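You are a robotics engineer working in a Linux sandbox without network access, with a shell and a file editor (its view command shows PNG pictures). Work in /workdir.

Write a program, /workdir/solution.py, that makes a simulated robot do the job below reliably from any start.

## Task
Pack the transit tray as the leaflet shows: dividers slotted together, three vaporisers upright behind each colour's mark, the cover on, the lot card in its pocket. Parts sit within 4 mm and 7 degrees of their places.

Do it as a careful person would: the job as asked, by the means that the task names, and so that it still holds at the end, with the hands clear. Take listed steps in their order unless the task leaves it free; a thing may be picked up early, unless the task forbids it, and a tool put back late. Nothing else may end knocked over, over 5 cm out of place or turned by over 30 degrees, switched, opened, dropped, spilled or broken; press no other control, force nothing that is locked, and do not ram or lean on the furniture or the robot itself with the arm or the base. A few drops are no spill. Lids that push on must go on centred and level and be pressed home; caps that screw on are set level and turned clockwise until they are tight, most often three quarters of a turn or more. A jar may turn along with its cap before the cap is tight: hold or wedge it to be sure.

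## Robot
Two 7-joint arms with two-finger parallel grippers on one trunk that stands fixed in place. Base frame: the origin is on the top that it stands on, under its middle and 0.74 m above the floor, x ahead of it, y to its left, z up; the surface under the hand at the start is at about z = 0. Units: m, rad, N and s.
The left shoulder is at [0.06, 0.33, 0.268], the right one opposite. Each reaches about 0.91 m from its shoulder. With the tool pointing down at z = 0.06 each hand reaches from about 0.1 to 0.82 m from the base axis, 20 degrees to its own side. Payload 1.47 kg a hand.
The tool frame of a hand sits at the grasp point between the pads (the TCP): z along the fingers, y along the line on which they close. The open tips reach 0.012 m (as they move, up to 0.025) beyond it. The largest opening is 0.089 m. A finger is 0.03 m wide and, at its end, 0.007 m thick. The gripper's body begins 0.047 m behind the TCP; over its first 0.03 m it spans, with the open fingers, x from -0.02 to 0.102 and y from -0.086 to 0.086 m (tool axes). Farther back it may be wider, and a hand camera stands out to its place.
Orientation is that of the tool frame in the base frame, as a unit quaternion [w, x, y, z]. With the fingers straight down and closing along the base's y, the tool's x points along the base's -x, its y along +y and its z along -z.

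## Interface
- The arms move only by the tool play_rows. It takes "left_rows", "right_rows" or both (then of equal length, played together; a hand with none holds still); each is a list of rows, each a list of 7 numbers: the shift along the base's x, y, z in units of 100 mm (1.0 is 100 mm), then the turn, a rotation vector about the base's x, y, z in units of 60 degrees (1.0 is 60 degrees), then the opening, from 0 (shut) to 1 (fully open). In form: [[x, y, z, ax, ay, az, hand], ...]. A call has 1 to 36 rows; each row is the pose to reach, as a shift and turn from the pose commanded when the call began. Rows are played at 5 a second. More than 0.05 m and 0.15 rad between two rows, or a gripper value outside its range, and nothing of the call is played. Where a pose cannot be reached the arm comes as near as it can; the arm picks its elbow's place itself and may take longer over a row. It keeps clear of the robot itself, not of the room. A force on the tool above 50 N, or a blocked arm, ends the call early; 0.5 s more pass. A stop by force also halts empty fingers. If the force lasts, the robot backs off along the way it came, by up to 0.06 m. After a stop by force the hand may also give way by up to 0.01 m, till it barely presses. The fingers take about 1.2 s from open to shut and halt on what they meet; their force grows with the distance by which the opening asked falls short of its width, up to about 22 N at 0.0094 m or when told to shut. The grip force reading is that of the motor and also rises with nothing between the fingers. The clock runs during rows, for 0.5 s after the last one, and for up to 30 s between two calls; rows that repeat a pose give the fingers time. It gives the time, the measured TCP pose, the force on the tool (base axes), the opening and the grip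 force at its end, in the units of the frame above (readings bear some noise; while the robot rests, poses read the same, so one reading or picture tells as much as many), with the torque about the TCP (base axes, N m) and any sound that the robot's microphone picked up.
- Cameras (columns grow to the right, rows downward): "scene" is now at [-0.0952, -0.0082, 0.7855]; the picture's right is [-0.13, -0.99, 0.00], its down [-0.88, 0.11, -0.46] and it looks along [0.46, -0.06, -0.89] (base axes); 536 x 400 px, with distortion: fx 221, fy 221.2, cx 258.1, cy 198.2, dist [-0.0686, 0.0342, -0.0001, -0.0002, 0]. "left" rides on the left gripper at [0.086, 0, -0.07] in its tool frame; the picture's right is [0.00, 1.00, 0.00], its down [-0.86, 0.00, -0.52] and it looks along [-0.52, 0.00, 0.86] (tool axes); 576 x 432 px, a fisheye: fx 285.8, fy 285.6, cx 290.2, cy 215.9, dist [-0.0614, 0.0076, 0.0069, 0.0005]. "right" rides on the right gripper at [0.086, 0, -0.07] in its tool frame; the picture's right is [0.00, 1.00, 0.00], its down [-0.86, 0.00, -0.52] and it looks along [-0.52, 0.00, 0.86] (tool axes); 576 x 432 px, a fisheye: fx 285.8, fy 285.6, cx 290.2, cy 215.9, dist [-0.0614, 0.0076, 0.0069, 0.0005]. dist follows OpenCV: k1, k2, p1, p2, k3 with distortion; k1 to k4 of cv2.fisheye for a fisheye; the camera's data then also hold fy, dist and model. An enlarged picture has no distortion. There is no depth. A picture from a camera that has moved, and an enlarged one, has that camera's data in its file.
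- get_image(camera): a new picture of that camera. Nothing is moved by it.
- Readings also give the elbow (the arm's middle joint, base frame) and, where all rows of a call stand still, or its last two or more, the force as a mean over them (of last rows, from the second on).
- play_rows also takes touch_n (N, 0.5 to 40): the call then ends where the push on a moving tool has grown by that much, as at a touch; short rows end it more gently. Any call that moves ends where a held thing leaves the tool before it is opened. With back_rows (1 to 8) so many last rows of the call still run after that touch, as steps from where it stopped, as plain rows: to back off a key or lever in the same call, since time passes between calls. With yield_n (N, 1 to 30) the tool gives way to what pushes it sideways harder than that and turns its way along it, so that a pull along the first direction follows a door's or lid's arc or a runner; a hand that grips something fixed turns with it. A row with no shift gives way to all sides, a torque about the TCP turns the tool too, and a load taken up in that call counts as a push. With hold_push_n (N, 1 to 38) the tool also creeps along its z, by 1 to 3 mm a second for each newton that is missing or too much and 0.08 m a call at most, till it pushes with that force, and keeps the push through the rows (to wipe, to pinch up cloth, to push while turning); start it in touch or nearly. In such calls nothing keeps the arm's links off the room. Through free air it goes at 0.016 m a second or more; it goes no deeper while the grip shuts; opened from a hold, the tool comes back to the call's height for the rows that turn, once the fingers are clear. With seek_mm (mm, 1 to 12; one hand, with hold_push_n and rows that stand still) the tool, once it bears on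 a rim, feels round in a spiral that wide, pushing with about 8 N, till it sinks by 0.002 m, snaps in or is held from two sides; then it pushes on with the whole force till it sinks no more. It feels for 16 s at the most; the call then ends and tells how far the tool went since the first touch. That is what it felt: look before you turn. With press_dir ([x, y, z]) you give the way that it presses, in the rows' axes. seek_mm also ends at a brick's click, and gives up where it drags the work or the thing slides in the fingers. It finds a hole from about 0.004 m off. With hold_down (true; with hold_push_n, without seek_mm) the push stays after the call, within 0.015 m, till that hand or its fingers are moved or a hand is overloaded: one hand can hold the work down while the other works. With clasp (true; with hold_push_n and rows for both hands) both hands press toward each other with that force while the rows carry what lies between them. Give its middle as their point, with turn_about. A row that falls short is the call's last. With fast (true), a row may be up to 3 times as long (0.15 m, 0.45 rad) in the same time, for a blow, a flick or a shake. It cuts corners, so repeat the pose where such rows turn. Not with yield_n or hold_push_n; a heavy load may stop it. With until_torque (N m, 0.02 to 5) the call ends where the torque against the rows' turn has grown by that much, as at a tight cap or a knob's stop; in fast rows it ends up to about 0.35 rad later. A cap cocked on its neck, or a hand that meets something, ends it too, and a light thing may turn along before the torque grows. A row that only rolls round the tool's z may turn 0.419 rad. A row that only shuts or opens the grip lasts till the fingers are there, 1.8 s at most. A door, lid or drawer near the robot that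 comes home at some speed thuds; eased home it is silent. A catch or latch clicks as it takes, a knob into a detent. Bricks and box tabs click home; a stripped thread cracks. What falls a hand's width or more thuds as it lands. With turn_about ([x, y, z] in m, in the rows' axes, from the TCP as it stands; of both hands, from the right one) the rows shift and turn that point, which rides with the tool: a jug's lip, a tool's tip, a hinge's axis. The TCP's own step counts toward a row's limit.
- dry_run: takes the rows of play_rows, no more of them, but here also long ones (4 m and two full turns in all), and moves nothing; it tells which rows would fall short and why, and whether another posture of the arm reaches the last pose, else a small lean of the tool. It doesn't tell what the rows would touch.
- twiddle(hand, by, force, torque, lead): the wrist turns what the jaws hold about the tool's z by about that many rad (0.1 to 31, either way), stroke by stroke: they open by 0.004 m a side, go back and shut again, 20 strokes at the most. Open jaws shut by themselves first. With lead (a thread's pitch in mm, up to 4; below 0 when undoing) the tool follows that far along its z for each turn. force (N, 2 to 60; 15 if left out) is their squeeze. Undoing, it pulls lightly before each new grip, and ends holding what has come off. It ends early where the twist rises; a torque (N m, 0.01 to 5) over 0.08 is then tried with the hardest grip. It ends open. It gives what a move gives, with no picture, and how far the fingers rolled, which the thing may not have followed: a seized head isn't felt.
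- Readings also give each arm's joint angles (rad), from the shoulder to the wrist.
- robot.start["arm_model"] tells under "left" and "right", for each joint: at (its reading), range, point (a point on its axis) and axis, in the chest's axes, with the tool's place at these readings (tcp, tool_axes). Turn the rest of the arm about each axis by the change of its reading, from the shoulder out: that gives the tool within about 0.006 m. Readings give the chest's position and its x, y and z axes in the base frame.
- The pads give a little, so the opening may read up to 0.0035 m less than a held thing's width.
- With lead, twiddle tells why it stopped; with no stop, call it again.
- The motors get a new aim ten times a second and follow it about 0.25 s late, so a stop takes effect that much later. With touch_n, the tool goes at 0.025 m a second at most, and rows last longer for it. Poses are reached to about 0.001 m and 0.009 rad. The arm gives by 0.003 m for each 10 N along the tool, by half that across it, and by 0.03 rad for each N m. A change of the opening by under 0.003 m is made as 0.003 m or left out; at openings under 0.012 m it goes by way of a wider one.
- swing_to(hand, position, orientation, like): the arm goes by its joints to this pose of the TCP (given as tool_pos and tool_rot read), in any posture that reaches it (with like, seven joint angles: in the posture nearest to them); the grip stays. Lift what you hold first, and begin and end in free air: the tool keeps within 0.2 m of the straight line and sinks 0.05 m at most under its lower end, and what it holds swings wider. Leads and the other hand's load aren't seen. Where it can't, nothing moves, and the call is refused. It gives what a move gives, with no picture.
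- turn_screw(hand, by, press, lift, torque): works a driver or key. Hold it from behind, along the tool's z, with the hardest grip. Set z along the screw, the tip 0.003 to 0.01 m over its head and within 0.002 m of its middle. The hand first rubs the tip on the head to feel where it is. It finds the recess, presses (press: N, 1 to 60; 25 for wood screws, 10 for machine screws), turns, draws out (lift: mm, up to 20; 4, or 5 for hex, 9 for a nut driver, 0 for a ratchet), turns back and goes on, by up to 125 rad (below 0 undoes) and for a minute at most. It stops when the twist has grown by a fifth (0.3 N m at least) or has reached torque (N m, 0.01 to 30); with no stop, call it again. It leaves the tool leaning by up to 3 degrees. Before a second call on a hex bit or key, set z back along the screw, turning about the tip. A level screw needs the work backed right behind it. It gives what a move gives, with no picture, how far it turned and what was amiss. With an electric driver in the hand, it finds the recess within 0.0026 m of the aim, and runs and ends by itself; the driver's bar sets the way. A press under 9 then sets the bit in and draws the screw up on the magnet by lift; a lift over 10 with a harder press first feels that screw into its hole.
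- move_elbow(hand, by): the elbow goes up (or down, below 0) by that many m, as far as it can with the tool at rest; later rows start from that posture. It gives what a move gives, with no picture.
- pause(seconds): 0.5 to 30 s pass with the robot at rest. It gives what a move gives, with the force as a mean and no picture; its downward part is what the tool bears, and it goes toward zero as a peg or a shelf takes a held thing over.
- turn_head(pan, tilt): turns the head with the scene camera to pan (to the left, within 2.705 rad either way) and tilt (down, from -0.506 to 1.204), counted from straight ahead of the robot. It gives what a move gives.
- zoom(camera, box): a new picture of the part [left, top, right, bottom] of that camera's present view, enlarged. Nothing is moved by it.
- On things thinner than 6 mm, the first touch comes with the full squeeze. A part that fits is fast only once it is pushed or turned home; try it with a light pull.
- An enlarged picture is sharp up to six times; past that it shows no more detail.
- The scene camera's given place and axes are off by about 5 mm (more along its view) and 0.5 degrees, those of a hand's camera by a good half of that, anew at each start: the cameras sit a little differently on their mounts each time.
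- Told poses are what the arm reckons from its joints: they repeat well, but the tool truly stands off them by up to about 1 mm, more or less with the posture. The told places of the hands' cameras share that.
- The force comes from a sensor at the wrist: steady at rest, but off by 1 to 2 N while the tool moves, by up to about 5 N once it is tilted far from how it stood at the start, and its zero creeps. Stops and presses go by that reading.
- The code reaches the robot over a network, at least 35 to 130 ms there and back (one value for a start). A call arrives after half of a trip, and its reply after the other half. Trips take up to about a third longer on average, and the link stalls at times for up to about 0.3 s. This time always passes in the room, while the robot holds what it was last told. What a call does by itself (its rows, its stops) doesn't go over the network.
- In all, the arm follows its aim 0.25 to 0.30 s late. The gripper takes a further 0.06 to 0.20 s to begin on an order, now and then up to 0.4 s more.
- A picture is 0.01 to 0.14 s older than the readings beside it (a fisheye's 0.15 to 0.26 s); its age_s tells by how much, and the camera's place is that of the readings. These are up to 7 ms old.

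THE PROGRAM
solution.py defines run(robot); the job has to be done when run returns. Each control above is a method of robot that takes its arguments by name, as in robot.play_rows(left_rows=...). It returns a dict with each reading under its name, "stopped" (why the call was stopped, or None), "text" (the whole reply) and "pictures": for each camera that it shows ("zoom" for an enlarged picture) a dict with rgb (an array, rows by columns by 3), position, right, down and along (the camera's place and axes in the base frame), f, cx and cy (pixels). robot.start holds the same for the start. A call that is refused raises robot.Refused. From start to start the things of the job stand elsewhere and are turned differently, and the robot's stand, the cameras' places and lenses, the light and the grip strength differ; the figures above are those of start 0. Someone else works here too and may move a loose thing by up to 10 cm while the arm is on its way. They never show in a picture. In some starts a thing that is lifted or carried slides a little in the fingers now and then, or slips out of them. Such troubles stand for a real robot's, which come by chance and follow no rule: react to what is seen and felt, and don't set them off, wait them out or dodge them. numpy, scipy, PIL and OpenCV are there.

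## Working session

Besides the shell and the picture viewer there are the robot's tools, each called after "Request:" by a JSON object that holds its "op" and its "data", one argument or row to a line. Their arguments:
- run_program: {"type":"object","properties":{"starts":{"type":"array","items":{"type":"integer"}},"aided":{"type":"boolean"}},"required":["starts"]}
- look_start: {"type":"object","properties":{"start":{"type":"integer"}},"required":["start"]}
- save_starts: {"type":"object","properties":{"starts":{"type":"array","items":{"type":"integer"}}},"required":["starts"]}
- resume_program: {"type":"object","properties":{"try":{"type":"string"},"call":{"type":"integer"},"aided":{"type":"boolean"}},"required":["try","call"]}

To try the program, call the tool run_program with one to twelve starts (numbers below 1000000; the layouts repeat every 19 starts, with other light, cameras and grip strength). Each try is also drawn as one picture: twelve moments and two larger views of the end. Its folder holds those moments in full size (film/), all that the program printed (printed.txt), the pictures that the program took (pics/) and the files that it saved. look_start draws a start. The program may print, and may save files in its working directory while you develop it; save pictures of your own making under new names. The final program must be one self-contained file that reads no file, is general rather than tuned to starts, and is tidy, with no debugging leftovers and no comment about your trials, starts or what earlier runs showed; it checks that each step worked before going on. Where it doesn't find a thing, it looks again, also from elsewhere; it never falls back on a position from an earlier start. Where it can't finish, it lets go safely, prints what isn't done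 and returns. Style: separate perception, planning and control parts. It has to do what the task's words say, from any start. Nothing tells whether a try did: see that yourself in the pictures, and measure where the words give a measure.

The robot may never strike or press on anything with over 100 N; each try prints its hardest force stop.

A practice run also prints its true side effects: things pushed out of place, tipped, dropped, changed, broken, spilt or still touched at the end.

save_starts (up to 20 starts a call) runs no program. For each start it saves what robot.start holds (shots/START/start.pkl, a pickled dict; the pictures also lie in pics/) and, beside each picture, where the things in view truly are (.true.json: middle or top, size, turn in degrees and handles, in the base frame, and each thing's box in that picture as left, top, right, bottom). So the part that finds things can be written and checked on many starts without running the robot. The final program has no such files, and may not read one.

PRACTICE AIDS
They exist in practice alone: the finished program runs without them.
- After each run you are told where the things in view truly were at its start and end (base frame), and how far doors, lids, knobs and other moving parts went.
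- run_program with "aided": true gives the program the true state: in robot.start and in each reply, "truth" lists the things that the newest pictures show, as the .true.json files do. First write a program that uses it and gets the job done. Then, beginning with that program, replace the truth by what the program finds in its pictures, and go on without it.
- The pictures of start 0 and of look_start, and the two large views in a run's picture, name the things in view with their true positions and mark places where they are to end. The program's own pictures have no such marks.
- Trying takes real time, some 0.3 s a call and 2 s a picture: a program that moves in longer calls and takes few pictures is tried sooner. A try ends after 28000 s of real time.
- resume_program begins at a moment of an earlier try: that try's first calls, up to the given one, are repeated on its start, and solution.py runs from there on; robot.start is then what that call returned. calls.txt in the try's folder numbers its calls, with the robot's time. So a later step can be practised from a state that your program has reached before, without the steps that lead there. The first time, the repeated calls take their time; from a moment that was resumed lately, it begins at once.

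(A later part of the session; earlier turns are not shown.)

```bash
cd /workdir && cat src/f_job.py
```

```text
# =============================================================================
# Control: the job
# =============================================================================

SURVEY = {"right": ((400, -420), (270, -420), (250, -160), (400, -160)),
          "left": ((400, 60), (250, 60), (270, 280), (400, 280))}
SURVEY_Z = 340.0
PARKED = {"left": shift(260, 680, 360) @ POINT_DOWN, "right": shift(260, -680, 360) @ POINT_DOWN}
ATTEMPTS = 6                    # for each part
TOUCH = {LONG.name: 10.0, SHORT.name: 10.0, VAPORISER.name: 6.0, COVER.name: 10.0, CARD.name: 3.0}
SEATED = {LONG.name: 8.0, SHORT.name: 6.0, VAPORISER.name: 12.0, COVER.name: 9.0, CARD.name: 2.5}
PRESS = {LONG.name: 8.0, SHORT.name: 10.0, COVER.name: 25.0}
SLANT = {LONG.name: 0.07, SHORT.name: 0.11}
SLIDE, TOE = 1.4, 4.0
DITHER = ((0, 0), (0, 0), (0.8, 0.5), (-0.8, -0.5), (0.8, -0.8), (-0.8, 0.8))

Load = namedtuple("Load", "arm grasp rest")     # rest: the pose in which the part can be set down again


class Packer:
    def __init__(self, robot):
        self.arms = {side: Arm(robot, side) for side in ("left", "right")}
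        self.scene = Scene()
        self.busy = None
        self.load = None

    def note(self, *words):
        pass

    # ---- Taking turns and looking round

    def use(self, side):
        """The arm of that side, with the other one out of its way."""
        for other in self.arms.values():
            if other.side != side and distance(other.aim, PARKED[other.side]) > 20:
                other.retreat(SURVEY_Z)
                if not other.travel(PARKED[other.side]):
                    raise Setback(f"the {other.side} arm can't get out of the way")
        self.busy = side
        return self.arms[side]

    def survey(self):
        """Looks over the bench with both hand cameras and lists what stands where."""
        views = []
        for side in sorted(SURVEY, key=lambda side: side != self.busy):
            arm, spots = self.use(side), SURVEY[side]
            arm.retreat(SURVEY_Z)
            arm.grip(FULL_OPENING)
            views += [arm.look() for x, y in spots if arm.travel(shift(x, y, SURVEY_Z) @ POINT_DOWN)]
        plan, scene = Plan(views), self.scene
        tray = spot_tray(plan)[1]
        if scene.tray is None or distance(tray, scene.tray) > 12.0:
            scene.tray = tray
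        scene.rack, slots = find_plates(views, plan, len(scene.packed(LONG, SHORT)), scene.tray, scene.rack)
        parts = [Part(RACK_ORDER[k], slot(scene.rack, k), slot=k) for k in slots]
        if not scene.packed(COVER):
            parts.append(Part(COVER, spot_cover(plan)[1]))
        for colour in COLOURS:
            missing = 3 - sum(place.colour == colour for place in scene.packed())
            fits = find_vaporisers(views, plan, colour, scene.tray, missing) if missing else []
            parts += [Part(VAPORISER, fit.pose, colour) for fit in fits]
        scene.loose = [part for part in parts if all(distance(part.pose, pose) > 12.0 for pose in scene.doubted)]
        self.note("survey", views)
        for place in scene.lacking():
            self.seek(views, place)

    def look_round(self, arm, quarters, points):
        """Enlarged views of some points, one for each quarter turn that the arm can reach."""
        arm.grip(FULL_OPENING)
        return [arm.look(points) for choices in quarters if any(arm.travel(pose) for pose in choices)]

    def seek(self, views, place):
        """Looks for the part of a place wherever it may have fallen, and measures it from close by."""
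        scene, kind = self.scene, place.kind
        setting = scene.setting(kind, place.colour)
        for guess in spot_strays(views, kind, place.colour, setting, scene.tray)[:3]:
            centre = moved(guess, painted_points(kind).mean(0))
            spot = on_table(*centre[:2], np.pi / 4, max(0.0, centre[2] - 50.0))
            rounds = {arm: viewpoints(arm.plain, spot, setting.known) for arm in self.arms.values()}
            arm = max(rounds, key=lambda arm: (arm.calibrated, len(rounds[arm]), -abs(arm.plain.polar(spot)[0] - 450)))
            points = np.vstack([b.at(guess).lattice() for b in bulk(kind, 20.0)])
            close = self.look_round(self.use(arm.side), rounds[arm], points)
            if len(close) < 2:
                continue
            fit = locate(close, kind, place.colour, guess, setting)
            self.note("seek", close, kind, place.colour, guess, fit, setting)
            if fit.quality > 0.5:
                scene.loose.append(Part(kind, at_rest(kind, fit.pose), place.colour, stray=True))
                return

    def calibrate(self, arm, known=None):
        """Finds how a hand camera sits, from views of the tray; returns those views."""
        scene = self.scene
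        clutter = scene.blocks(margin=2.0)
        views = self.look_round(arm, viewpoints(arm.plain, scene.tray, scene.blocks()),
                                TRAY_BLOCK.at(scene.tray).lattice())
        if len(views) < (3 if known is None else 1):
            return []
        poses = [fit_standing(view, TRAY, scene.tray, clutter, 16.0, lift=12.0).pose for view in views]
        mount, fit = fit_mount(views, poses, TRAY, clutter, known)
        self.note("calibrate", arm, mount, views, fit)
        if fit.quality < 0.45:
            return []
        scene.tray, arm.mount, arm.calibrated = fit.pose, mount, True
        for view in views:
            view.camera = view.tool @ mount
        return views

    def read_tray(self):
        """Calibrates both cameras on the empty tray and reads its colour marks."""
        scene = self.scene
        first, second = sorted(self.arms, key=lambda s: abs(self.arms[s].plain.polar(scene.tray)[0] - 400))
        views = self.calibrate(self.use(first))
        views += self.calibrate(self.use(second), scene.tray if views else None)
        if not views:
            raise Setback("it was not seen clearly")
        facing = min(views, key=lambda view: moved(inverse(scene.tray), view.eye)[1])
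        marks, clearness = read_marks(facing, scene.tray)
        self.note("marks", marks, clearness)
        if clearness < 0.3:
            raise Setback("the colour marks can't be read")
        scene.places = packing_list(marks)

    # ---- Picking up what stands

    def fees(self, pose):
        """What it costs to use each arm, in each of the postures that suit a pose."""
        fees = {}
        for side, arm in self.arms.items():
            fees[arm.plain] = 0.5 * (side != self.busy) + 6.0 * (not arm.calibrated)
            if arm.plain.polar(pose)[0] < 280.0:
                fees[arm.rolled_over] = fees[arm.plain] + 0.8
        return fees

    def approach(self, parts, place):
        """Brings a hand over one of some parts, in a posture from which it can take it to its place."""
        scene = self.scene
        fees = self.fees(scene.tray @ place.seat)
        options = [route for part in parts for route in routes(fees, scene, part, place)]
        for route in sorted(options, key=lambda route: route.cost)[:12]:
            arm, grasp = self.use(route.model.side), route.grasp
            start, end = route.part.pose, scene.tray @ route.release
            if arm.travel(lookout(route.part, grasp), route.model) and arm.reaches(
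                    [start @ grasp.pose, lifted(start, grasp), lifted(end, grasp), end @ grasp.pose]):
                self.note("route", route)
                return arm, route
            self.note("refused", route)
        raise Setback("no arm can take it to its place" if parts else "it can't be found")

    def examine(self, arm, part):
        """Measures the pose of the part under the hand."""
        kind = part.kind
        view = arm.look(np.vstack([b.lattice() for b in part.blocks(12.0)]))
        swing = (0.4, 0.1) if kind is VAPORISER else (0.1, 0.025)
        fit = fit_standing(view, kind.shape, part.pose, self.scene.blocks(but=part), 11.0, *swing)
        self.note("examine", view, part, fit)
        if fit.quality < 0.55:
            self.scene.doubted.append(part.pose)
            raise Setback("it is not where it was")
        return fit.pose

    def pick(self, place):
        """Grips a standing part for a place and lifts it; returns its route."""
        parts = self.scene.candidates(place)
        for _ in range(3):
            arm, route = self.approach(parts, place)
            part, grasp, expected = route.part, route.grasp, route.part.pose
            if abs(arm.opening - approach_opening(grasp.width)) > 1.0:
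                arm.grip(approach_opening(grasp.width))
            part.pose, parts = self.examine(arm, part), [part]
            if abs(wrap(heading(part.pose) - heading(expected))) < 0.25:
                break
        tool, kind = part.pose @ grasp.pose, part.kind
        depth = kind.height - kind.grip_z
        arm.move(shift(z=max(depth + 12.0, 125.0 - kind.grip_z)) @ tool)
        if arm.lower(lambda z: shift(z=z) @ tool, arm.aim[2, 3] - tool[2, 3], 0.0, (depth,), 4.0) > 2.0:
            raise Setback("the fingers met something above it")
        arm.close_on(grasp.width)
        self.note("gripped", arm.width, arm.reading("grasp_force"), arm.reading("force"))
        self.scene.loose.remove(part)
        if part.slot is not None:
            self.scene.rack = part.pose @ inverse(slot(np.eye(4), part.slot))
        self.load = Load(arm, grasp, part.pose)
        arm.move(lifted(part.pose, grasp))
        return route

    # ---- Picking up what has fallen

    def take_up(self, part, options):
        """Grips a fallen part in the first of some ways that is in reach, and lifts it."""
        for lift in options[:10]:
            arm, grasp = self.use(lift.model.side), lift.grasp
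            above, poised, tool = way_in(part.pose @ grasp.pose)
            self.note("lift", lift, tool)
            if arm.travel(above, lift.model) and arm.reaches([poised, tool], True):
                break
        else:
            raise Setback("no arm can get at it where it lies")
        self.scene.fumbled.append(tool)
        arm.grip(grasp.width + SLACK)
        arm.move(poised, True)
        arm.take(tool, grasp.width)
        self.note("gripped", arm.width, arm.reading("grasp_force"), arm.reading("force"))
        self.scene.loose.remove(part)
        self.load = Load(arm, grasp, part.pose)
        if arm.lower(lambda z: shift(z=-z) @ tool, 0.0, -40.0, (), 12.0) > -35.0:
            raise Setback("it does not come free")
        arm.rise(above[2, 3] + 30.0)
        arm.retreat(PASS_Z)

    def present(self, giver, taker, part, ends):
        """Holds the part out and brings the other hand up to it; returns their exchange."""
        held = self.load.grasp
        for exchange in exchanges(giver.plain, taker.plain, part.kind, held, ends)[:6]:
            tool = exchange.pose @ exchange.grasp.pose
            self.use(giver.side)
            self.note("exchange", exchange, held)
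            if giver.swing(exchange.pose @ held.pose, giver.plain):
                if taker.swing(tool @ shift(z=-150.0), taker.plain) and taker.reaches([tool], True):
                    return exchange
            if giver.width < held.width - 1.5:
                raise Setback("it has slipped from the fingers")
        raise Setback("the hands can't meet")

    def pass_on(self, part, ends):
        """Lets the other hand measure the held part and take it, if it sits as was thought."""
        giver, held, rest = self.load
        taker, = (arm for arm in self.arms.values() if arm is not giver)
        _, pose, grasp = self.present(giver, taker, part, ends)
        back, in_the_way, views = taker.aim, hand_at(giver.pose, held.width), []
        taker.grip(FULL_OPENING)
        for spot in sidelong(pose @ grasp.pose):
            if clearance(spot, FULL_OPENING, in_the_way) > 10.0 and taker.reaches([spot], True):
                taker.move(spot, True)
                views.append(taker.look(np.vstack([b.at(pose).lattice() for b in bulk(part.kind, 12.0)])))
                views[-1].hand += in_the_way
        fit = locate(views, part.kind, part.colour, pose, Setting([], [])) if len(views) > 1 else Fit(pose, 0.0)
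        self.note("seek", views, part.kind, part.colour, pose, fit, Setting([], []))
        if fit.quality < 0.45:
            taker.move(back, True)
            raise Setback("it does not sit in the fingers as it should")
        held = held._replace(pose=inverse(fit.pose) @ giver.pose)
        self.load = Load(giver, held, rest @ self.load.grasp.pose @ inverse(held.pose))
        tool = fit.pose @ grasp.pose
        if np.linalg.norm(rotation_between(pose, fit.pose)) > 0.35 or not side_by_side(held, grasp):
            taker.move(back, True)
            return
        taker.grip(grasp.width + SLACK)
        taker.move(tool @ shift(z=-45.0), True)
        taker.take(tool, grasp.width)
        self.note("gripped", taker.width, taker.reading("force"), giver.reading("force"))
        giver.grip(held.width + SLACK)
        self.load = Load(taker, grasp, set_down(taker.plain, part, grasp))
        giver.move(giver.aim @ shift(z=-90.0), True)

    def rescue(self, part, options, ends):
        """Takes up a fallen part and passes it on till a hand holds it by its top; returns its route."""
        self.take_up(part, options)
        for _ in range(5):
            arm, grasp, _ = self.load
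            for route in ready(arm.side, grasp, ends):
                end = self.scene.tray @ route.release
                if route.cost < ends[0].cost + 2 * PASS_COST and self.use(arm.side).travel(
                        lifted(end, grasp), route.model) and arm.reaches([end @ grasp.pose]):
                    return route
            self.pass_on(part, ends)
        raise Setback("no hand gets hold of its top")

    def fetch(self):
        """Gets hold of a part that is due, a fallen one if there is room round it; returns place and route."""
        scene = self.scene
        standing = [place for place in scene.due() if scene.candidates(place)]
        for place, part in itertools.product(scene.due(), scene.loose):
            if part.stray and place.takes(part):
                ends = sorted((end for grasp in grasps(part.kind)[:2] for end in endings(
                    self.fees(scene.tray @ place.seat), scene, part, place, grasp)), key=lambda end: end.cost)
                options = lifts(self.fees(part.pose), scene, part, ends) if ends else []
                self.note("stray", place, len(options), options[0].cost if options else 0.0)
                if options and (options[0].cost < 9.0 or not standing):
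                    return place, self.rescue(part, options, ends)
        place = (standing or scene.due())[0]
        return place, self.pick(place)

    # ---- Putting in

    def sight(self, arm, kind, hold):
        """Measures, in one picture, the held part and the tray under it; returns the hold."""
        scene = self.scene
        held = [b.at(arm.pose @ hold) for b in bulk(kind)]
        view = arm.look(np.vstack([b.lattice() for b in held + [TRAY_BLOCK.at(scene.tray)]]), 300)
        part = fit_held(view, kind, hold)
        if kind is COVER:
            shape, clutter = LOAD, [bulk(COVER, 1.0)[1].at(view.tool @ part.pose)]
        else:
            shape = scene.outline()
            clutter = scene.blocks(margin=1.5) + [b.at(view.tool @ part.pose) for b in bulk(kind, 0.7)]
        tray = fit_standing(view, shape, scene.tray, clutter, 4.0, 0.03, 0.015)
        if tray.quality < 0.5 and kind is not COVER:
            tray = fit_standing(view, shape, scene.tray, clutter, 14.0)
        self.note("sight", view, kind, hold, part, tray, clutter, shape)
        if part.quality < 0.3:
            raise Setback("it does not sit in the fingers as it should")
        if tray.quality < (0.3 if kind is COVER else 0.4):
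            raise Setback("the tray is not where it was")
        if kind is not COVER or distance(tray.pose, scene.tray) > 2.5:
            scene.tray = tray.pose
        return part.pose

    def lead_in(self, arm, place, goal, hold):
        """Leads a divider into its grooves, one end first; returns its height over the goal, or None."""
        kind, level = place.kind, GROOVE_TOP - place.release[2, 3]
        tilt = SLANT[kind.name]

        def tool(slide, share, z):
            return goal @ slanted(kind, level, slide, tilt * share, TOE - z) @ inverse(hold)

        touchdown = RIM - GROOVE_TOP + TOE
        start = place.guides[0] - level + TOE + 5.0
        arm.move(tool(-SLIDE, 1.0, start))
        z = arm.lower(lambda z: tool(-SLIDE, 1.0, z), start, 0.0, (start - 5.0, touchdown, 1.0), 8.0)
        self.note("toe", bool(arm.reply["stopped"]), arm, goal, hold)
        if z > TOE - 1.0:
            return None
        z = z + 1.0 if arm.reply["stopped"] else 0.0
        arm.follow([tool(slide, 1.0, z) for slide in np.linspace(-SLIDE, SLIDE, 4)])
        self.note("slid", False, arm, goal, hold)
        stopped = arm.follow([tool(SLIDE + 0.4 * t, 1.0 - t, z) for t in np.linspace(0.1, 1.0, 10)], 9.0)
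        self.note("heel", bool(stopped), arm, goal, hold)
        return None if stopped else level - TOE + z

    def insert(self, place, route):
        """Lowers the held part into its place, and tries anew where it catches."""
        arm, scene, kind = self.load.arm, self.scene, place.kind
        divider = kind in (LONG, SHORT)
        arm.move(lifted(scene.tray @ route.release, route.grasp))
        hold = self.sight(arm, kind, inverse(route.grasp.pose))
        height, poised = CARRY_Z - route.release[2, 3], place.guides[0] + 12.0
        overshoot = 0.0 if kind in (SHORT, CARD) else 2.5
        for attempt, (dx, dy) in enumerate(DITHER):
            def line(z):
                return scene.tray @ route.release @ shift(dx, dy, z) @ inverse(hold)

            arm.move(line(height))
            if attempt or divider:
                if height > poised and arm.lower(line, height, poised, (), TOUCH[kind.name]) > poised + 2:
                    raise Setback("something is in its way")
                height, hold = poised, self.sight(arm, kind, hold)
                arm.move(line(height))
            if divider:
                height = self.lead_in(arm, place, line(0.0) @ hold, hold)
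                dx += SLIDE
            if height is not None:
                left = arm.lower(line, height, -overshoot, place.guides[divider:] + (0.0,), TOUCH[kind.name])
                self.note("lowered", bool(arm.reply["stopped"]), arm, line(0.0) @ hold, hold)
                if left < SEATED[kind.name]:
                    return
            height = poised
            arm.rise(line(height)[2, 3])
        raise Setback("it does not go in")

    def let_go(self, way):
        """Opens the fingers a little and draws them off the part in a direction."""
        (arm, grasp, _), self.load = self.load, None
        arm.grip(grasp.width + 6.0)
        arm.move(shift(*way * max(50.0, CLEAR_Z - arm.aim[2, 3])) @ arm.aim, True)

    def put_back(self):
        """Sets the held part down where it was taken from, or else where the hand is."""
        arm, grasp, rest = self.load
        tool = rest @ grasp.pose
        self.use(arm.side).travel(shift(z=CARRY_Z) @ tool, arm.model)
        below = shift(z=tool[2, 3] - arm.aim[2, 3]) @ arm.aim
        arm.lower(lambda z: shift(z=z) @ below, arm.aim[2, 3] - tool[2, 3], -2.0, (14.0, 0.0), 4.0)
        self.let_go(-below[:3, 2])

    def press(self, arm, pose, force):
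        """Presses down with shut fingers, whose tips should come to rest at a pose."""
        tool = pose @ shift(z=FINGERTIP) @ POINT_DOWN
        arm.grip(0.0)
        arm.move(shift(z=arm.aim[2, 3] - tool[2, 3]) @ tool)
        start = arm.aim[2, 3] - tool[2, 3]
        left = arm.lower(lambda z: shift(z=z) @ tool, start, -1.5 - 0.3 * force, (12.0, 6.0, 0.0, -6.0), force)
        self.note("pressed", bool(arm.reply["stopped"]), left, arm.reading("force"))
        arm.rise(tool[2, 3] + start)
        return left

    def right_card(self, arm):
        """Tips the leaning card upright with the side of the shut fingers and presses it home."""
        def fingers(edge, z):
            return self.scene.tray @ shift(edge + 16.0, 0, z + FINGERTIP) @ POINT_DOWN

        top = FLOOR + CARD.height
        arm.grip(0.0)
        if not arm.travel(fingers(POCKET_X + 22.0, 135.0), arm.model):
            raise Setback("the card is out of reach")
        self.note("card", arm.look(block((90, 125), 40, (0, 70)).at(self.scene.tray).lattice()), [])
        arm.lower(lambda z: fingers(POCKET_X + 22.0, z), 135.0, top + 3.0, (), 4.0)
        stopped = arm.follow([fingers(edge, top + 3.0) for edge in np.linspace(POCKET_X + 21, POCKET_X + 2.5, 14)], 4.0)
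        self.note("tipped", bool(stopped), arm.reading("force"))
        arm.rise(top + 25.0 + FINGERTIP)
        self.press(arm, self.scene.tray @ shift(POCKET_X + 12.0, 0, top), 5.0)
        arm.rise(CLEAR_Z)

    def confirm(self, arm, place):
        scene = self.scene
        seat = scene.tray @ place.seat
        view = arm.look(np.vstack([b.at(seat).lattice() for b in bulk(place.kind, 10.0)]))
        clutter = scene.blocks(but=place, margin=1.0) + [b.at(scene.tray) for b in TRAY.solids]
        fit = fit_standing(view, place.kind.shape, seat, clutter, 4.0, 0.03, 0.03)
        self.note("confirm", view, place, fit, clutter)

    def transfer(self):
        """Takes the next part to its place and checks that it sits there."""
        self.note("start", self.scene.due()[0])
        place, route = self.fetch()
        arm = self.load.arm
        self.insert(place, route)
        self.let_go((self.scene.tray @ route.release)[:3, 2])
        if place.kind.name in PRESS:
            top = self.scene.tray @ place.seat @ shift(z=place.kind.height)
            if abs(wrap(heading(top) - heading(arm.aim))) > np.pi / 2:
                top = top @ turn(z=np.pi)
            if self.press(arm, top, PRESS[place.kind.name]) > 3.5:
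                raise Setback("it does not sit right down")
        if place.kind is CARD:
            self.right_card(arm)
        self.confirm(arm, place)
        place.filled = True
        self.scene.doubted, self.scene.fumbled = [], []

    # ---- The job, step by step

    def free_hands(self):
        """Puts back what is held and lifts the hands over the things."""
        if self.load and self.load.arm.width > self.load.grasp.width - 1.0:
            self.put_back()
        self.load = None
        for arm in self.arms.values():
            arm.retreat(SURVEY_Z)

    def persist(self, what, step, surveyed=True):
        """Carries out a step; after a setback it looks the bench over and tries again."""
        for _ in range(ATTEMPTS):
            try:
                if not surveyed:
                    self.free_hands()
                    self.survey()
                step()
                return True
            except Setback as setback:
                print(f"{what}: {setback}")
                self.note("SETBACK", str(setback))
                surveyed = False
        return False

    def work(self):
        if self.persist("tray", self.read_tray, surveyed=False):
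            self.fill()
        try:
            self.free_hands()
        except Setback as setback:
            print(setback)

    def fill(self):
        while self.scene.unfilled():
            if not self.persist(self.scene.due()[0], self.transfer):
                print("not done:", ", ".join(map(str, self.scene.unfilled())))
                return


def run(robot):
    Packer(robot).work()
```

```bash
cd /workdir && cat src/z_dev.py; cat h5.py; cat resume.py; cat ed.py; cat build.sh; cat t30.py; cat t29.py; cat t20.py
```

```text
# ---------------- development recorder (not part of the final program)
import pickle as _pk, time as _tm, traceback as _tb, base64 as _b64
np.set_printoptions(precision=1, suppress=True, linewidth=200)
_LOG = open("log.txt", "w")
_REC = []
_ST = {"calls": 0, "t": 0.0, "pic": 0}
def _p(*a): print(f"[{_ST['calls']:4d} {_ST['t']:6.1f}]", *a, file=_LOG, flush=True)
def _xyt(p): return np.r_[p[:2, 3], np.degrees(heading(p))]
def _tw(p): return np.r_[p[:3, 3], np.degrees(rotation_between(np.eye(4), p))]
def _over(view, items, text):
    im = np.clip(view.rgb[:, :, ::-1] * 1.15, 0, 255).astype(np.uint8)
    for shape, pose, clutter in items:
        pts, px, nr, scale = visible_edges(view, shape, inverse(view.camera) @ pose, view.hand + list(clutter))
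        if not len(px): continue
        off, _ = nearest_edges(view, px, nr, max(1.8, 0.6 * np.median(scale)))
        for (u, v), o, s in zip(px, off, scale):
            cv2.circle(im, (int(u * 16), int(v * 16)), 14, (0, 255, 0) if abs(o) < max(0.7, 0.35 * s) else (0, 0, 255), -1, cv2.LINE_AA, 4)
    cv2.putText(im, f"{_ST['calls']} {text}", (3, 14), 0, 0.5, (0, 255, 255), 1)
    cv2.imwrite(f"o{_ST['calls']:04d}_{text.split()[0]}{len(_REC)}.jpg", im)
def _rec(tag, view, **kw):
    _REC.append(dict(tag=tag, call=_ST["calls"], pic=view.meta, tool=view.tool, camera=view.camera, opening=view.opening, bench=view.bench, truth=_ST.get("truth"), **kw))
_oldinit = View.__init__
def _vinit(self, picture, tool, opening, mount, bench):
    _oldinit(self, picture, tool, opening, mount, bench)
    self.meta = dict(picture, rgb=cv2.imencode(".png", picture["rgb"])[1].tobytes()); self.opening = opening
View.__init__ = _vinit
def _state(P):
    return dict(tray=P.scene.tray, rack=P.scene.rack, busy=P.busy, loose=[(p.kind.name, p.pose, p.colour, p.slot, p.stray) for p in P.scene.loose],
                marks=[p.colour for p in P.scene.places if p.colour][::3], filled=[p.filled for p in P.scene.places],
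                arms={s: dict(mount=a.mount, calibrated=a.calibrated, aim=a.aim, opening=a.opening, bench=a.bench) for s, a in P.arms.items()})
def _note(self, what, *a):
    if what == "calibrate":
        arm, mount, views, fit = a
        _p(what, arm.side, len(views), "mount", _tw(inverse(CAMERA_MOUNT) @ mount), "tray", _xyt(fit.pose), "q %.2f" % fit.quality)
        for v in views:
            v.camera = v.tool @ mount; _rec("cal", v, state=_state(self)); _over(v, [(TRAY, fit.pose, self.scene.blocks(margin=2))], "cal")
    elif what == "examine":
        view, part, fit = a
        _p(what, part.colour, part.kind.name, _xyt(fit.pose), "moved", _xyt(fit.pose) - _xyt(part.pose), "q %.2f" % fit.quality)
        _rec(what, view, kind=part.kind.name, colour=part.colour, guess=part.pose, fit=tuple(fit), state=_state(self))
        _over(view, [(part.kind.shape, fit.pose, self.scene.blocks(but=part))], "examine %.2f" % fit.quality)
    elif what == "sight":
        view, kind, hold, part, tray, clutter, shape = a
        _p(what, "hold", _tw(inverse(hold) @ part.pose), "q %.2f" % part.quality, "tray", _xyt(inverse(self.scene.tray) @ tray.pose), "q %.2f" % tray.quality)
        _rec(what, view, kind=kind.name, hold=hold, part=tuple(part), tray=tuple(tray), state=_state(self))
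        _over(view, [(kind.shape, view.tool @ part.pose, []), (shape, tray.pose, clutter)], "sight %.2f %.2f" % (part.quality, tray.quality))
    elif what in ("toe", "slid", "heel", "lowered"):
        st, arm, goal, hold = a; R = (goal[:3, :3]).T
        _p(" ", what, "STOP" if st else "", "at", _tw(inverse(goal) @ arm.pose @ hold), "F", R @ arm.reading("force"), "T", R @ arm.reading("wrist_torque") * 100, "w %.1f" % arm.width)
    elif what == "confirm":
        view, place, fit, clutter = a
        _p(what, _xyt(inverse(self.scene.tray @ place.seat) @ fit.pose), "q %.2f" % fit.quality)
        _rec(what, view, place=self.scene.places.index(place), fit=tuple(fit), state=_state(self))
        _over(view, [(place.kind.shape, fit.pose, clutter)], "confirm %.2f" % fit.quality)
    elif what == "survey":
        _p(what, len(a[0]), "tray", _xyt(self.scene.tray), " ".join("%s(%.0f,%.0f)" % ((p.colour or p.kind.name)[0], *p.pose[:2, 3]) for p in self.scene.loose))
        for v in a[0]: _rec(what, v, state=_state(self))
    elif what == "seek":
        views, kind, colour, guess, fit, setting = a; mid = middle_of(kind, fit.pose)
        near = [t for t in _ST.get("truth") or [] if kind.name in t["name"] and np.linalg.norm(np.array(t.get("centre", t.get("top"))) * 1e3 - mid) < 30]
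        _p(what, colour, kind.name, len(views), "mid", mid, "z", np.round(fit.pose[:3, 2], 2).tolist(), "from guess %.0f mm %.0f deg" % (np.linalg.norm(mid - middle_of(kind, guess)), np.degrees(np.linalg.norm(rotation_between(guess, fit.pose)))), "q %.2f" % fit.quality,
           *[("TRUE", (np.array(t.get("centre", t.get("top"))) * 1e3 - mid).round(1).tolist(), "tilt", t.get("tilt", 0), "vs %.0f" % np.degrees(np.arccos(np.clip(fit.pose[2, 2], -1, 1)))) for t in near[:1]])
        for k, v in enumerate(views):
            _rec(what, v, kind=kind.name, colour=colour, guess=guess, fit=tuple(fit), setting=[[tuple(b) for b in s] for s in setting], extra=[tuple(b) for b in v.hand[9:]], state=_state(self))
            _over(v, [(kind.shape, fit.pose, setting.known)], "seek %.2f" % fit.quality)
    elif what == "lift":
        l, tool = a; _p(what, l.model.side, l.model.forearm, "cost %.1f w %.1f" % (l.cost, l.grasp.width), "at", _xyt(tool), "z %.0f tilt %.0f" % (tool[2, 3], np.degrees(np.arccos(min(1, -tool[2, 2])))), "tips", moved(l.grasp.pose, (0, 0, FINGERTIP)), "dir", l.grasp.pose[:3, 2])
    elif what == "exchange":
        e, held = a; _p(what, "cost %.1f w %.1f" % (e.cost, e.grasp.width), "tips", moved(e.grasp.pose, (0, 0, FINGERTIP)), "dir", e.grasp.pose[:3, 2], "giver", (e.pose @ held.pose)[:3, 3], (e.pose @ held.pose)[:3, 2], "taker", (e.pose @ e.grasp.pose)[:3, 2])
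    elif what == "start":
        _p("=====", a[0]); _REC.append(dict(tag="state", call=_ST["calls"], state=_state(self)))
    elif what in ("refused", "route"):
        r = a[0]; _p(what, r.model.side, r.model.forearm, "cost %.1f" % r.cost, "w", r.grasp.width, "grasp", _xyt(r.part.pose @ r.grasp.pose), "tilt %.0f" % np.degrees(np.arccos(min(1, -r.grasp.pose[2, 2]))), _ST.get("dry", "")[:200] if what == "refused" else "")
    elif a and isinstance(a[0], View):
        _rec(what, a[0], state=_state(self)); _over(a[0], a[1], what); _p(what, *a[2:])
    else:
        _p(what, *[("%.1f" % x if isinstance(x, float) else x) for x in a])
Packer.note = _note
class _Spy:
    def __init__(s, r): s._r = r; s.start = r.start; s.Refused = r.Refused
    def __getattr__(s, n):
        f = getattr(s._r, n)
        def g(**k):
            try: o = f(**k)
            except s._r.Refused as e:
                _ST["dry"] = str(e); _p("REFUSED", n, str(e)[:200]); raise
            _ST["calls"] += 1; _ST["t"] = o.get("time_s", _ST["t"])
            if n == "dry_run":
                _ST["dry"] = o["text"]
                if "every row is in reach" not in o["text"]: _p("DRY", list(k), " ".join(o["text"].split())[:330])
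            if n == "play_rows" and "short" in o["text"] and not o.get("stopped"): _p("SHORT", [l for l in o["text"].split("\n") if "short" in l][0][:200])
            if n in ("zoom", "get_image") and "truth" in o: _ST["truth"] = o["truth"].get("things") if isinstance(o["truth"], dict) else o["truth"]
            if o.get("stopped") and "as much as was asked" not in str(o["stopped"]): _p("STOP", n, o["stopped"])
            if n != "dry_run" and ("sound" in o["text"].lower() or "heard" in o["text"].lower()): _p("SOUND", [l for l in o["text"].split("\n") if "sound" in l.lower() or "heard" in l.lower()])
            return o
        return g
def _resume(robot):
    st, first, call = _pk.loads(_b64.b64decode(RESUME))
    _ST["calls"] = call
    _REC.append(dict(tag="first", start={**first, "pictures": {k: dict(v) for k, v in first["pictures"].items()}}))
    for side in ("left", "right"): first["pictures"][side]["rgb"] = np.zeros((432, 576, 3), np.uint8)
    robot.start = {**first, **{k: v for k, v in robot.start.items() if k != "pictures"}, "arm_model": first["arm_model"]}
    P = Packer(robot); K = {k.name: k for k in (LONG, SHORT, CARD, VAPORISER, COVER)}
    P.scene.tray, P.busy = np.array(st["tray"]), st["busy"]
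    P.scene.loose = [Part(K[n], np.array(p), *c) for n, p, *c in st["loose"]]; P.scene.rack = None if st.get("rack") is None else np.array(st["rack"]); P.scene.places = packing_list(st["marks"])
    for p, f in zip(P.scene.places, st["filled"]): p.filled = f
    for side, d in st["arms"].items():
        for k, v in d.items(): setattr(P.arms[side], k, np.array(v) if isinstance(v, list) else v)
        if P.arms[side].reading("joint angles")[4] > 1.8: P.arms[side].model = P.arms[side].rolled_over
    RESUME_HOOK(P)
def _snap(P, name, point, half=45):
    """zoomed head camera picture round a point"""
    robot = P.arms["left"].robot
    if "scene" not in _ST: _ST["scene"] = robot.get_image(camera="scene")["pictures"]["scene"]
    p = _ST["scene"]; d = np.array(point) / 1e3 - p["position"]
    u, v = p["cx"] + p["f"] * (d @ p["right"]) / (d @ p["along"]), p["cy"] + p["f"] * (d @ p["down"]) / (d @ p["along"])
    im = robot.zoom(camera="scene", box=[int(u - half), int(v - half * .75), int(u + half), int(v + half * .75)])["pictures"]["zoom"]["rgb"]
    cv2.imwrite(f"x{_ST['calls']:04d}_{name}.jpg", im[:, :, ::-1])
def RESUME_HOOK(P): P.fill()
RESUME = ""
_run = run
def run(robot):
    t0 = _tm.time()
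    if not RESUME: _REC.append(dict(tag="first", start={**robot.start, "pictures": {k: dict(v, rgb=None) for k, v in robot.start["pictures"].items()}}))
    try:
        if RESUME: _resume(_Spy(robot))
        else: _run(_Spy(robot))
    except Exception:
        _p(_tb.format_exc()); print(_tb.format_exc().strip().split("\n")[-1])
    _p("end; real %.0f s" % (_tm.time() - t0))
    _pk.dump(_REC, open("rec.pkl", "wb"))

# practice only: lets go of chosen parts in mid-air, to have fallen parts to work on
DROPS = {0, 2, 5, 6}; STOP_AT = 7; SEED = 1
_pick = Packer.pick
def _dropping(self, place):
    route = _pick(self, place); k = sum(p.filled for p in self.scene.places)
    if k not in DROPS: return route
    DROPS.discard(k); arm = self.load.arm
    rng = np.random.default_rng([SEED, k, int(abs(self.scene.tray[0, 3]) // 7)])
    path = arm.model.path(arm.aim, lifted(self.scene.tray @ route.release, route.grasp))
    n = int(len(path) * rng.uniform(0.0, 0.75))
    arm.follow(path[:max(n, 1)])
    arm.move(shift(*rng.normal(size=2) * 8, 0) @ arm.aim @ turn(*rng.normal(size=3) * 0.1), True)
    arm.opening = route.grasp.width + 25
    arm.follow([arm.aim] * 2); arm.follow([shift(z=20) @ arm.aim])
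    _p("DROPPED", place, "at", (arm.aim @ inverse(route.grasp.pose))[:3, 3]); self.load = None
    raise Setback("practice drop")
Packer.pick = _dropping
_unfilled = Scene.unfilled
def _fill(self):
    while len(self.scene.packed()) < STOP_AT and self.scene.unfilled():
        if not self.persist(self.scene.due()[0], self.transfer): print("not done:", self.scene.due()[0]); return
    print("packed", len(self.scene.packed()))
Packer.fill = _fill
"""usage: resume.py RUN (pK | CALL) [hook.py] -> builds solution.py to resume at place K or at a call"""
import sys,pickle,base64,subprocess,numpy as np,os
run,k=sys.argv[1],sys.argv[2];R=pickle.load(open(f'runs/{run}/rec.pkl','rb'))
first=[r for r in R if r['tag']=='first'][0]['start']
if k[0]=='p': r=[r for r in R if r['tag']=='state' and sum(r['state']['filled'])==int(k[1:])][0];call=r['call']
else:
    call=int(k);r=[r for r in R if 'state' in r and r['call']<=call][-1]
    for d in r['state']['arms'].values(): d.pop('aim')
def plain(x):
    if isinstance(x,dict): return {a:plain(b) for a,b in x.items()}
    if isinstance(x,(list,tuple)): return [plain(a) for a in x]
    return x.tolist() if isinstance(x,(np.ndarray,np.generic)) else x
subprocess.run('./build.sh');s=open('solution.py').read()
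s=s.replace('RESUME = ""','RESUME = "%s"'%base64.b64encode(pickle.dumps((plain(r['state']),plain(first),call))).decode())
if len(sys.argv)>3: s+='\n'+open(sys.argv[3]).read()
open('solution.py','w').write(s);print('resume at call',call)
def sub(p,a,b):
    s=open(p).read(); assert s.count(a)==1,(p,a,s.count(a)); open(p,'w').write(s.replace(a,b))
def between(p,a,b,new):
    s=open(p).read(); i=s.index(a); j=s.index(b,i) if b else len(s); open(p,'w').write(s[:i]+new+s[j:])
A,B,C,D,E,F,Z=['/workdir/src/'+n for in_ in [0] for n in 'a_head.py b_shapes.py c_see.py d_plan.py e_arm.py f_job.py z_dev.py'.split()]
#!/bin/bash
cd /workdir && cat src/[a-y]_*.py src/z_dev.py > solution.py && python3 -c "import ast;ast.parse(open('solution.py').read())" && wc -l solution.py
from dev import *
run,call=sys.argv[1],int(sys.argv[2]);kind=KINDS[sys.argv[3]];col=sys.argv[4] if len(sys.argv)>4 else ''
rs=[r for r in recs(run,'survey') if r['call']==call];V=[rview(r) for r in rs];sc=rscene(rs[0]);S=sc.setting(kind,col)
region=block((0,640),(sc.tray[1,3]-400,sc.tray[1,3]+520),(0,150));H=Hull(V,kind,col,S,region,4.0)
for b in H.blobs(10):
    p=H.lay(b,16)[0];print(b,middle_of(kind,p),p[:3,2],'%.2f'%H.score(p))
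top=cv2.resize(np.uint8(255*np.clip(H.values.max(2),0,1))[::-1,::-1],None,fx=4,fy=4,interpolation=0)
mid=np.array(eval(os.environ.get('AT','(341,-119,23)')));ims=[]
for v in sorted(V,key=lambda v:np.linalg.norm(v.eye-mid))[:4]:
    u,w=v.project(mid).astype(int);c=lambda im:cv2.resize(cv2.copyMakeBorder(im,80,80,80,80,0)[w:w+160,u:u+160],(320,320))
    ims.append(np.vstack([c(v.rgb[:,:,::-1]),c(cv2.cvtColor(np.uint8(255*v.colour(paint(kind,col))),8))]))
cv2.imwrite('v/m.jpg',np.hstack(ims+[cv2.cvtColor(top,8)[:640,200:800]]))
from t20 import *
rng=np.random.default_rng(int(sys.argv[1]))
for s in (0,6,9,14,15,3):
  st=pickle.load(open(f'shots/{s}/start.pkl','rb'));M={x:(ArmModel(st,x),ArmModel(st,x,2.8)) for x in('left','right')}
  def fees(pose): return {m:0.8*bool(m.forearm) for p,r in M.values() for m in ([p,r] if p.polar(pose)[0]<280 else [p])}
  for ip in (0,3,7,18):
    sc=scene_of(s);pl=sc.places[ip];plates=[p for p in sc.loose if p.kind is not VAPORISER];p0=plates[0].pose
    y=plates[-1].pose[:3,3]-p0[:3,3];sc.rack=on_table(*p0[:2,3],np.arctan2(-y[0],y[1]))
    for q in sc.places[:ip]:
        q.filled=True;c=[p for p in sc.loose if q.takes(p)]
        if c: sc.loose.remove(c[0])
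    if pl.kind is CARD: sc.loose=[p for p in sc.loose if p.kind is CARD]
    c=[p for p in sc.loose if pl.takes(p)]
    if not c: continue
    part=c[0];home=part.pose;k=part.kind
    while True:
        pose=on_table(*(home[:2,3]+rng.normal(size=2)*70),rng.uniform(-3.2,3.2),k.half[1])@turn(x=np.pi/2)@shift(z=-k.height/2)
        part.pose=pose
        if separation(part.blocks(),sc.blocks(but=part)+sc.fixtures())>0.5 and min(np.hypot(*(middle_of(k,pose)[:2]-p[:2])) for p in PILLARS)>110: break
    t=time.time();ends=sorted((e for g in grasps(k)[:2] for e in endings(fees(sc.tray@pl.seat),sc,part,pl,g)),key=lambda e:e.cost)
    L=lifts(fees(pose),sc,part,ends);out='%d %-16s %s n=%d'%(s,pl,middle_of(k,pose)[:2].round(),len(L))
    if L:
        side,g=L[0].model.side,L[0].grasp;out+=' %s w%.0f c%.1f %.0fs'%(side,g.width,L[0].cost,time.time()-t)
        for _ in range(4):
            if any(r.cost<ends[0].cost+4 for r in ready(side,g,ends)): out+=' DONE';break
            o='left' if side=='right' else 'right';t=time.time();X=exchanges(M[side][0],M[o][0],k,g,ends)
            if not X: out+=' NOX';break
            side,g=o,X[0].grasp;out+=' | %s w%.0f c%.1f %.0fs'%(side,g.width,X[0].cost,time.time()-t)
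    print(out,flush=True)
from dev import *
from truth import truth
def scene_of(s):
    T=truth(s);sc=Scene();K={k.name:k for k in(LONG,SHORT,CARD,VAPORISER)}
    for t in T:
        p=on_table(t['centre'][0]*1e3,t['centre'][1]*1e3,np.radians(t['yaw']))
        if 'tray' in t['name']: sc.tray=p@shift(-7)
        elif 'vapor' in t['name']: sc.loose.append(Part(VAPORISER,p,t['name'].split()[0]))
        elif t['name'] in K: sc.loose.append(Part(K[t['name']],shift(z=3.9)@p))
    sc.loose.sort(key=lambda p:p.pose[0,3]);sc.places=packing_list(COLOURS);return sc
if __name__=='__main__':
  for s,ip,k in ((15,4,4),(15,3,3),(9,18,5),(1,18,5)):
    st=pickle.load(open(f'shots/{s}/start.pkl','rb'));sc=scene_of(s);pl=sc.places[ip];part=[p for p in sc.loose if p.kind is not VAPORISER][k]
    print('==',s,pl)
    for m in [ArmModel(st,'right'),ArmModel(st,'right',2.8),ArmModel(st,'left')]:
        for c,w,g in grasps(part.kind):
            print(m.side,m.forearm,'grasp',m.posture(part.pose@g),'%.1f %.1f'%(m.strain(part.pose@g),m.strain(lifted(part.pose,inverse(g)))))
            for r in releases(sc,pl)[:1]: print('       rel',m.posture(r@g),'%.1f %.1f'%(m.strain(r@g),m.strain(lifted(r,inverse(g)))),'clear %.0f'%clearance(r@g,w,[]))
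```

```bash
cd /workdir && cat t26.py; cat dev.py; cat rl.sh; cat summ.py; ls runs | tr '\n' ' '; cat t21.py
```

```text
from dev import *
CASES=[('015_start38',573,VAPORISER,'teal'),('016_start75',563,VAPORISER,'white'),('010_start20',160,LONG,''),('010_start26',121,LONG,''),('010_start36',198,SHORT,'')]
if __name__=='__main__':
  for run,call,kind,col in CASES:
    R=recs(run,'survey');calls=sorted(set(r['call'] for r in R));r0=[r for r in R if r['call']==calls[0]];V0=[rview(r) for r in r0];s0=rscene(r0[0])
    rack=spot_racks(Plan(V0),0,s0.tray)[0]
    rs=[r for r in R if r['call']==call];V=[rview(r) for r in rs];sc=rscene(rs[0]);first=len(sc.packed(LONG,SHORT))
    sc.loose=[p for p in sc.loose if p.kind in(VAPORISER,COVER)]+[Part(RACK_ORDER[k],slot(rack,k)) for k in range(first+(kind is not VAPORISER),6)]
    alike=[b for p in sc.loose+[Part(q.kind,sc.tray@q.seat,q.colour) for q in sc.packed()] if paint(p.kind,p.colour)==paint(kind,col) for b in p.blocks(3.0)]
    K=sc.blocks(margin=2.0)+[b.at(sc.tray) for b in TRAY.solids]+[b.at(rack) for b in RACK_BLOCKS+[LEAFLET]]+[block((x-r,x+r),(y-r,y+r),(0,300)) for x,y,r in PILLARS]
    S=Setting(K,alike);t=time.time();G=spot_strays(V,kind,col,S,sc.tray);print(run,'%.1fs'%(time.time()-t));best=None
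    for g in G[:3]:
        t=time.time();mid=middle_of(kind,g);near=sorted((v for v in V if v.shows(mid)),key=lambda v:np.linalg.norm(v.eye-mid))[:4]
        f=locate(near,kind,col,g,S)
        print('  ',mid,'->',middle_of(kind,f.pose),'z',f.pose[:3,2],'q %.2f'%f.quality,'%.1fs'%(time.time()-t))
        if best is None or f.quality>best[0].quality: best=f,near,mid
    f,near,mid=best
    ims=[]
    for v in near[:2]:
        im=overlay(v,[(kind.shape,f.pose,K)],3.0);u,w=(v.project(mid)*3).astype(int);im=cv2.copyMakeBorder(im,200,200,200,200,0);ims.append(im[w:w+400,u:u+400][40:-40,40:-40])
    cv2.imwrite(f'v/f_{run}.png',np.vstack(ims))
  cv2.imwrite('v/m.jpg',np.hstack([cv2.imread(f'v/f_{c[0]}.png') for c in CASES]))
import glob,pickle,sys,time,types,json,os
import numpy as np,cv2,mont
src=''.join(open(f).read() for f in sorted(glob.glob('/workdir/src/[a-y]_*.py')))
open('/workdir/core.py','w').write(src)
from core import *
np.set_printoptions(precision=2,suppress=True,linewidth=200)
def tool_of(pic,pos):
    C=np.eye(4);C[:3,:3]=Rotation.from_matrix(np.c_[pic['right'],pic['down'],pic['along']]).as_matrix()
    T=C@inverse(CAMERA_MOUNT);T[:3,3]=np.array(pos)*1e3;return T
def survey_views(s):
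    return [View(p,tool_of(p,st[c+'_tool_pos']),st[c+'_grip_width']*1e3,CAMERA_MOUNT,bench_colour(p['rgb'])) for c,p,st in pickle.load(open(f'/workdir/runs/006_start{s}/log.pkl','rb'))]
def xyt(p): return np.r_[p[:2,3],np.degrees(heading(p))]
def overlay(view,items,sc=1.0,gain=1.2,text=''):
    im=cv2.resize(np.clip(view.rgb[:,:,::-1]*float(gain),0,255).astype(np.uint8),None,fx=sc,fy=sc,interpolation=cv2.INTER_CUBIC)
    for shape,pose,clutter in items:
        pts,px,nr,scale=visible_edges(view,shape,inverse(view.camera)@pose,view.hand+list(clutter))
        if not len(px): continue
        off,_=nearest_edges(view,px,nr,max(1.8,0.6*np.median(scale)))
        for (u,v),o,s in zip((px+0.5)*sc-0.5,off,scale):
            cv2.circle(im,(int(u*16),int(v*16)),16,(0,255,0) if abs(o)<max(0.7,0.35*s) else (0,0,255),-1,cv2.LINE_AA,4)
    cv2.putText(im,text,(3,14),0,0.5,(0,255,255),1)
    return im

KINDS={k.name:k for k in(LONG,SHORT,CARD,VAPORISER,COVER)}
def recs(run,tag=None): return [r for r in pickle.load(open(f'/workdir/runs/{run}/rec.pkl','rb')) if tag is None or r['tag'] in tag.split(',')]
def rview(r,mount=None):
    p=dict(r['pic'],rgb=cv2.imdecode(np.frombuffer(r['pic']['rgb'],np.uint8),1))
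    return View(p,r['tool'],r['opening'],inverse(r['tool'])@r['camera'] if mount is None else mount,r['bench'])
def rscene(r):
    st=r['state'];sc=Scene();sc.tray=st['tray'];sc.loose=[Part(KINDS[n],p,*c) for n,p,*c in st['loose']];sc.rack=st.get('rack')
    if st['marks']:
        sc.places=packing_list(st['marks'])
        for p,f in zip(sc.places,st['filled']): p.filled=f
    return sc
def tw(p): return np.r_[p[:3,3],np.degrees(rotation_between(np.eye(4),p))]
#!/bin/bash
# rescue log lines of a run
grep -E "DROP|seek|stray|lift |exchange|SETBACK|STOP [a-z]|DRY|REFUSED|SHORT|Error|gripped|sight|pressed" runs/$1/log.txt | awk '/seek|stray|lift |exchange|DROP|SETBACK/{n=4} n>0{print; n--; next} /STOP|Error|SHORT/{print}' | cut -c1-${2:-210}
import sys,glob,re
for d in sorted(glob.glob(f'/workdir/runs/{sys.argv[1]}_start*'),key=lambda d:int(d.split('start')[1])):
    try: L=open(d+'/log.txt').read().split('\n')
    except OSError: print(d,'no log');continue
    n=sum('=====' in l for l in L);s=int(d.split('start')[1])
    print(f'== {s} (L{s%19}) places {n}',[l for l in L if l][-1][:60])
    cur=''
    for l in L:
        if '=====' in l: cur=l.split('===== ')[1]
        if re.search('SETBACK|Error|SOUND|SHORT|STOP',l) and not re.search(r'lowered|STOP play_rows stopped in row \d+ \(\w+ hand\): the held',l): print('    ',cur[:14],re.sub(r'\s+',' ',l)[:130])
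002_start1 003_start0 004_start0 005_start0 006_start0 006_start1 006_start13 006_start14 006_start15 006_start16 006_start17 006_start3 006_start4 006_start5 006_start6 006_start9 007_start15 008_start0 008_start15 009_start0 009_start15 009_start4 010_start19 010_start20 010_start21 010_start22 010_start23 010_start25 010_start26 010_start28 010_start30 010_start32 010_start33 010_start36 011_start19 012_start19 013_start25 013_start32 014_start13 014_start14 015_start38 015_start39 015_start41 015_start42 015_start44 015_start47 015_start49 015_start51 015_start52 015_start53 015_start54 015_start55 016_start60 016_start61 016_start62 016_start63 016_start64 016_start65 016_start67 016_start69 016_start70 016_start72 016_start74 016_start75 017_start38 018_start38 019_start38 020_start38 021_start0 021_start14 021_start3 021_start9 from dev import *
run=sys.argv[1];call=int(sys.argv[2])
R=[r for r in recs(run,'survey') if r['call']==call]
print(len(R),sorted(set(r['call'] for r in recs(run,'survey'))))
fs=[]
for i,r in enumerate(R):
    v=rview(r);cv2.imwrite(f'v/s{i}.png',v.rgb[:,:,::-1]);fs.append(f'v/s{i}.png');print(i,xyt(v.tool))
os.system('python3 mont.py v/m.jpg 4 0.8 '+' '.join(fs))
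```

```bash
cd /workdir && time python3 t26.py 2>&1 | tail -30
```

```text
015_start38 2.5s
   [204.22  -2.78  15.07] -> [204.26  -1.61  13.27] z [ 0.07 -1.    0.03] q 0.79 2.2s
016_start75 3.3s
   [430.51  45.5   18.14] -> [430.09  44.94  10.56] z [0.1  0.99 0.03] q 0.66 2.3s
   [122.36 301.55  93.69] -> [129.25 302.93  91.87] z [ 0.16  0.03 -0.99] q 0.24 2.3s
   [575.67  68.54  82.26] -> [578.19  63.95  86.78] z [-0.15 -0.99  0.04] q 0.45 1.4s
010_start20 3.4s
   [367.64 -69.83  32.66] -> [368.82 -67.46  35.48] z [0.57 0.02 0.82] q 0.60 2.3s
010_start26 3.2s
   [260.15 -43.32  25.98] -> [273.43 -41.8   45.04] z [0.92 0.06 0.39] q 0.55 2.2s
   [257.76  29.85  53.26] -> [255.62  24.45  25.15] z [ 0.32  0.05 -0.95] q 0.41 2.3s
010_start36 3.3s
   [ 376.07 -277.89   20.57] -> [ 375.94 -278.44   22.45] z [ 0.94  0.33 -0.01] q 0.83 1.9s
   [ 360.26 -653.13   49.31] -> [ 362.37 -655.28   47.58] z [-0.08  0.8  -0.59] q 0.51 1.4s
real	0m45.398s
user	0m45.870s
sys	0m0.408s
```

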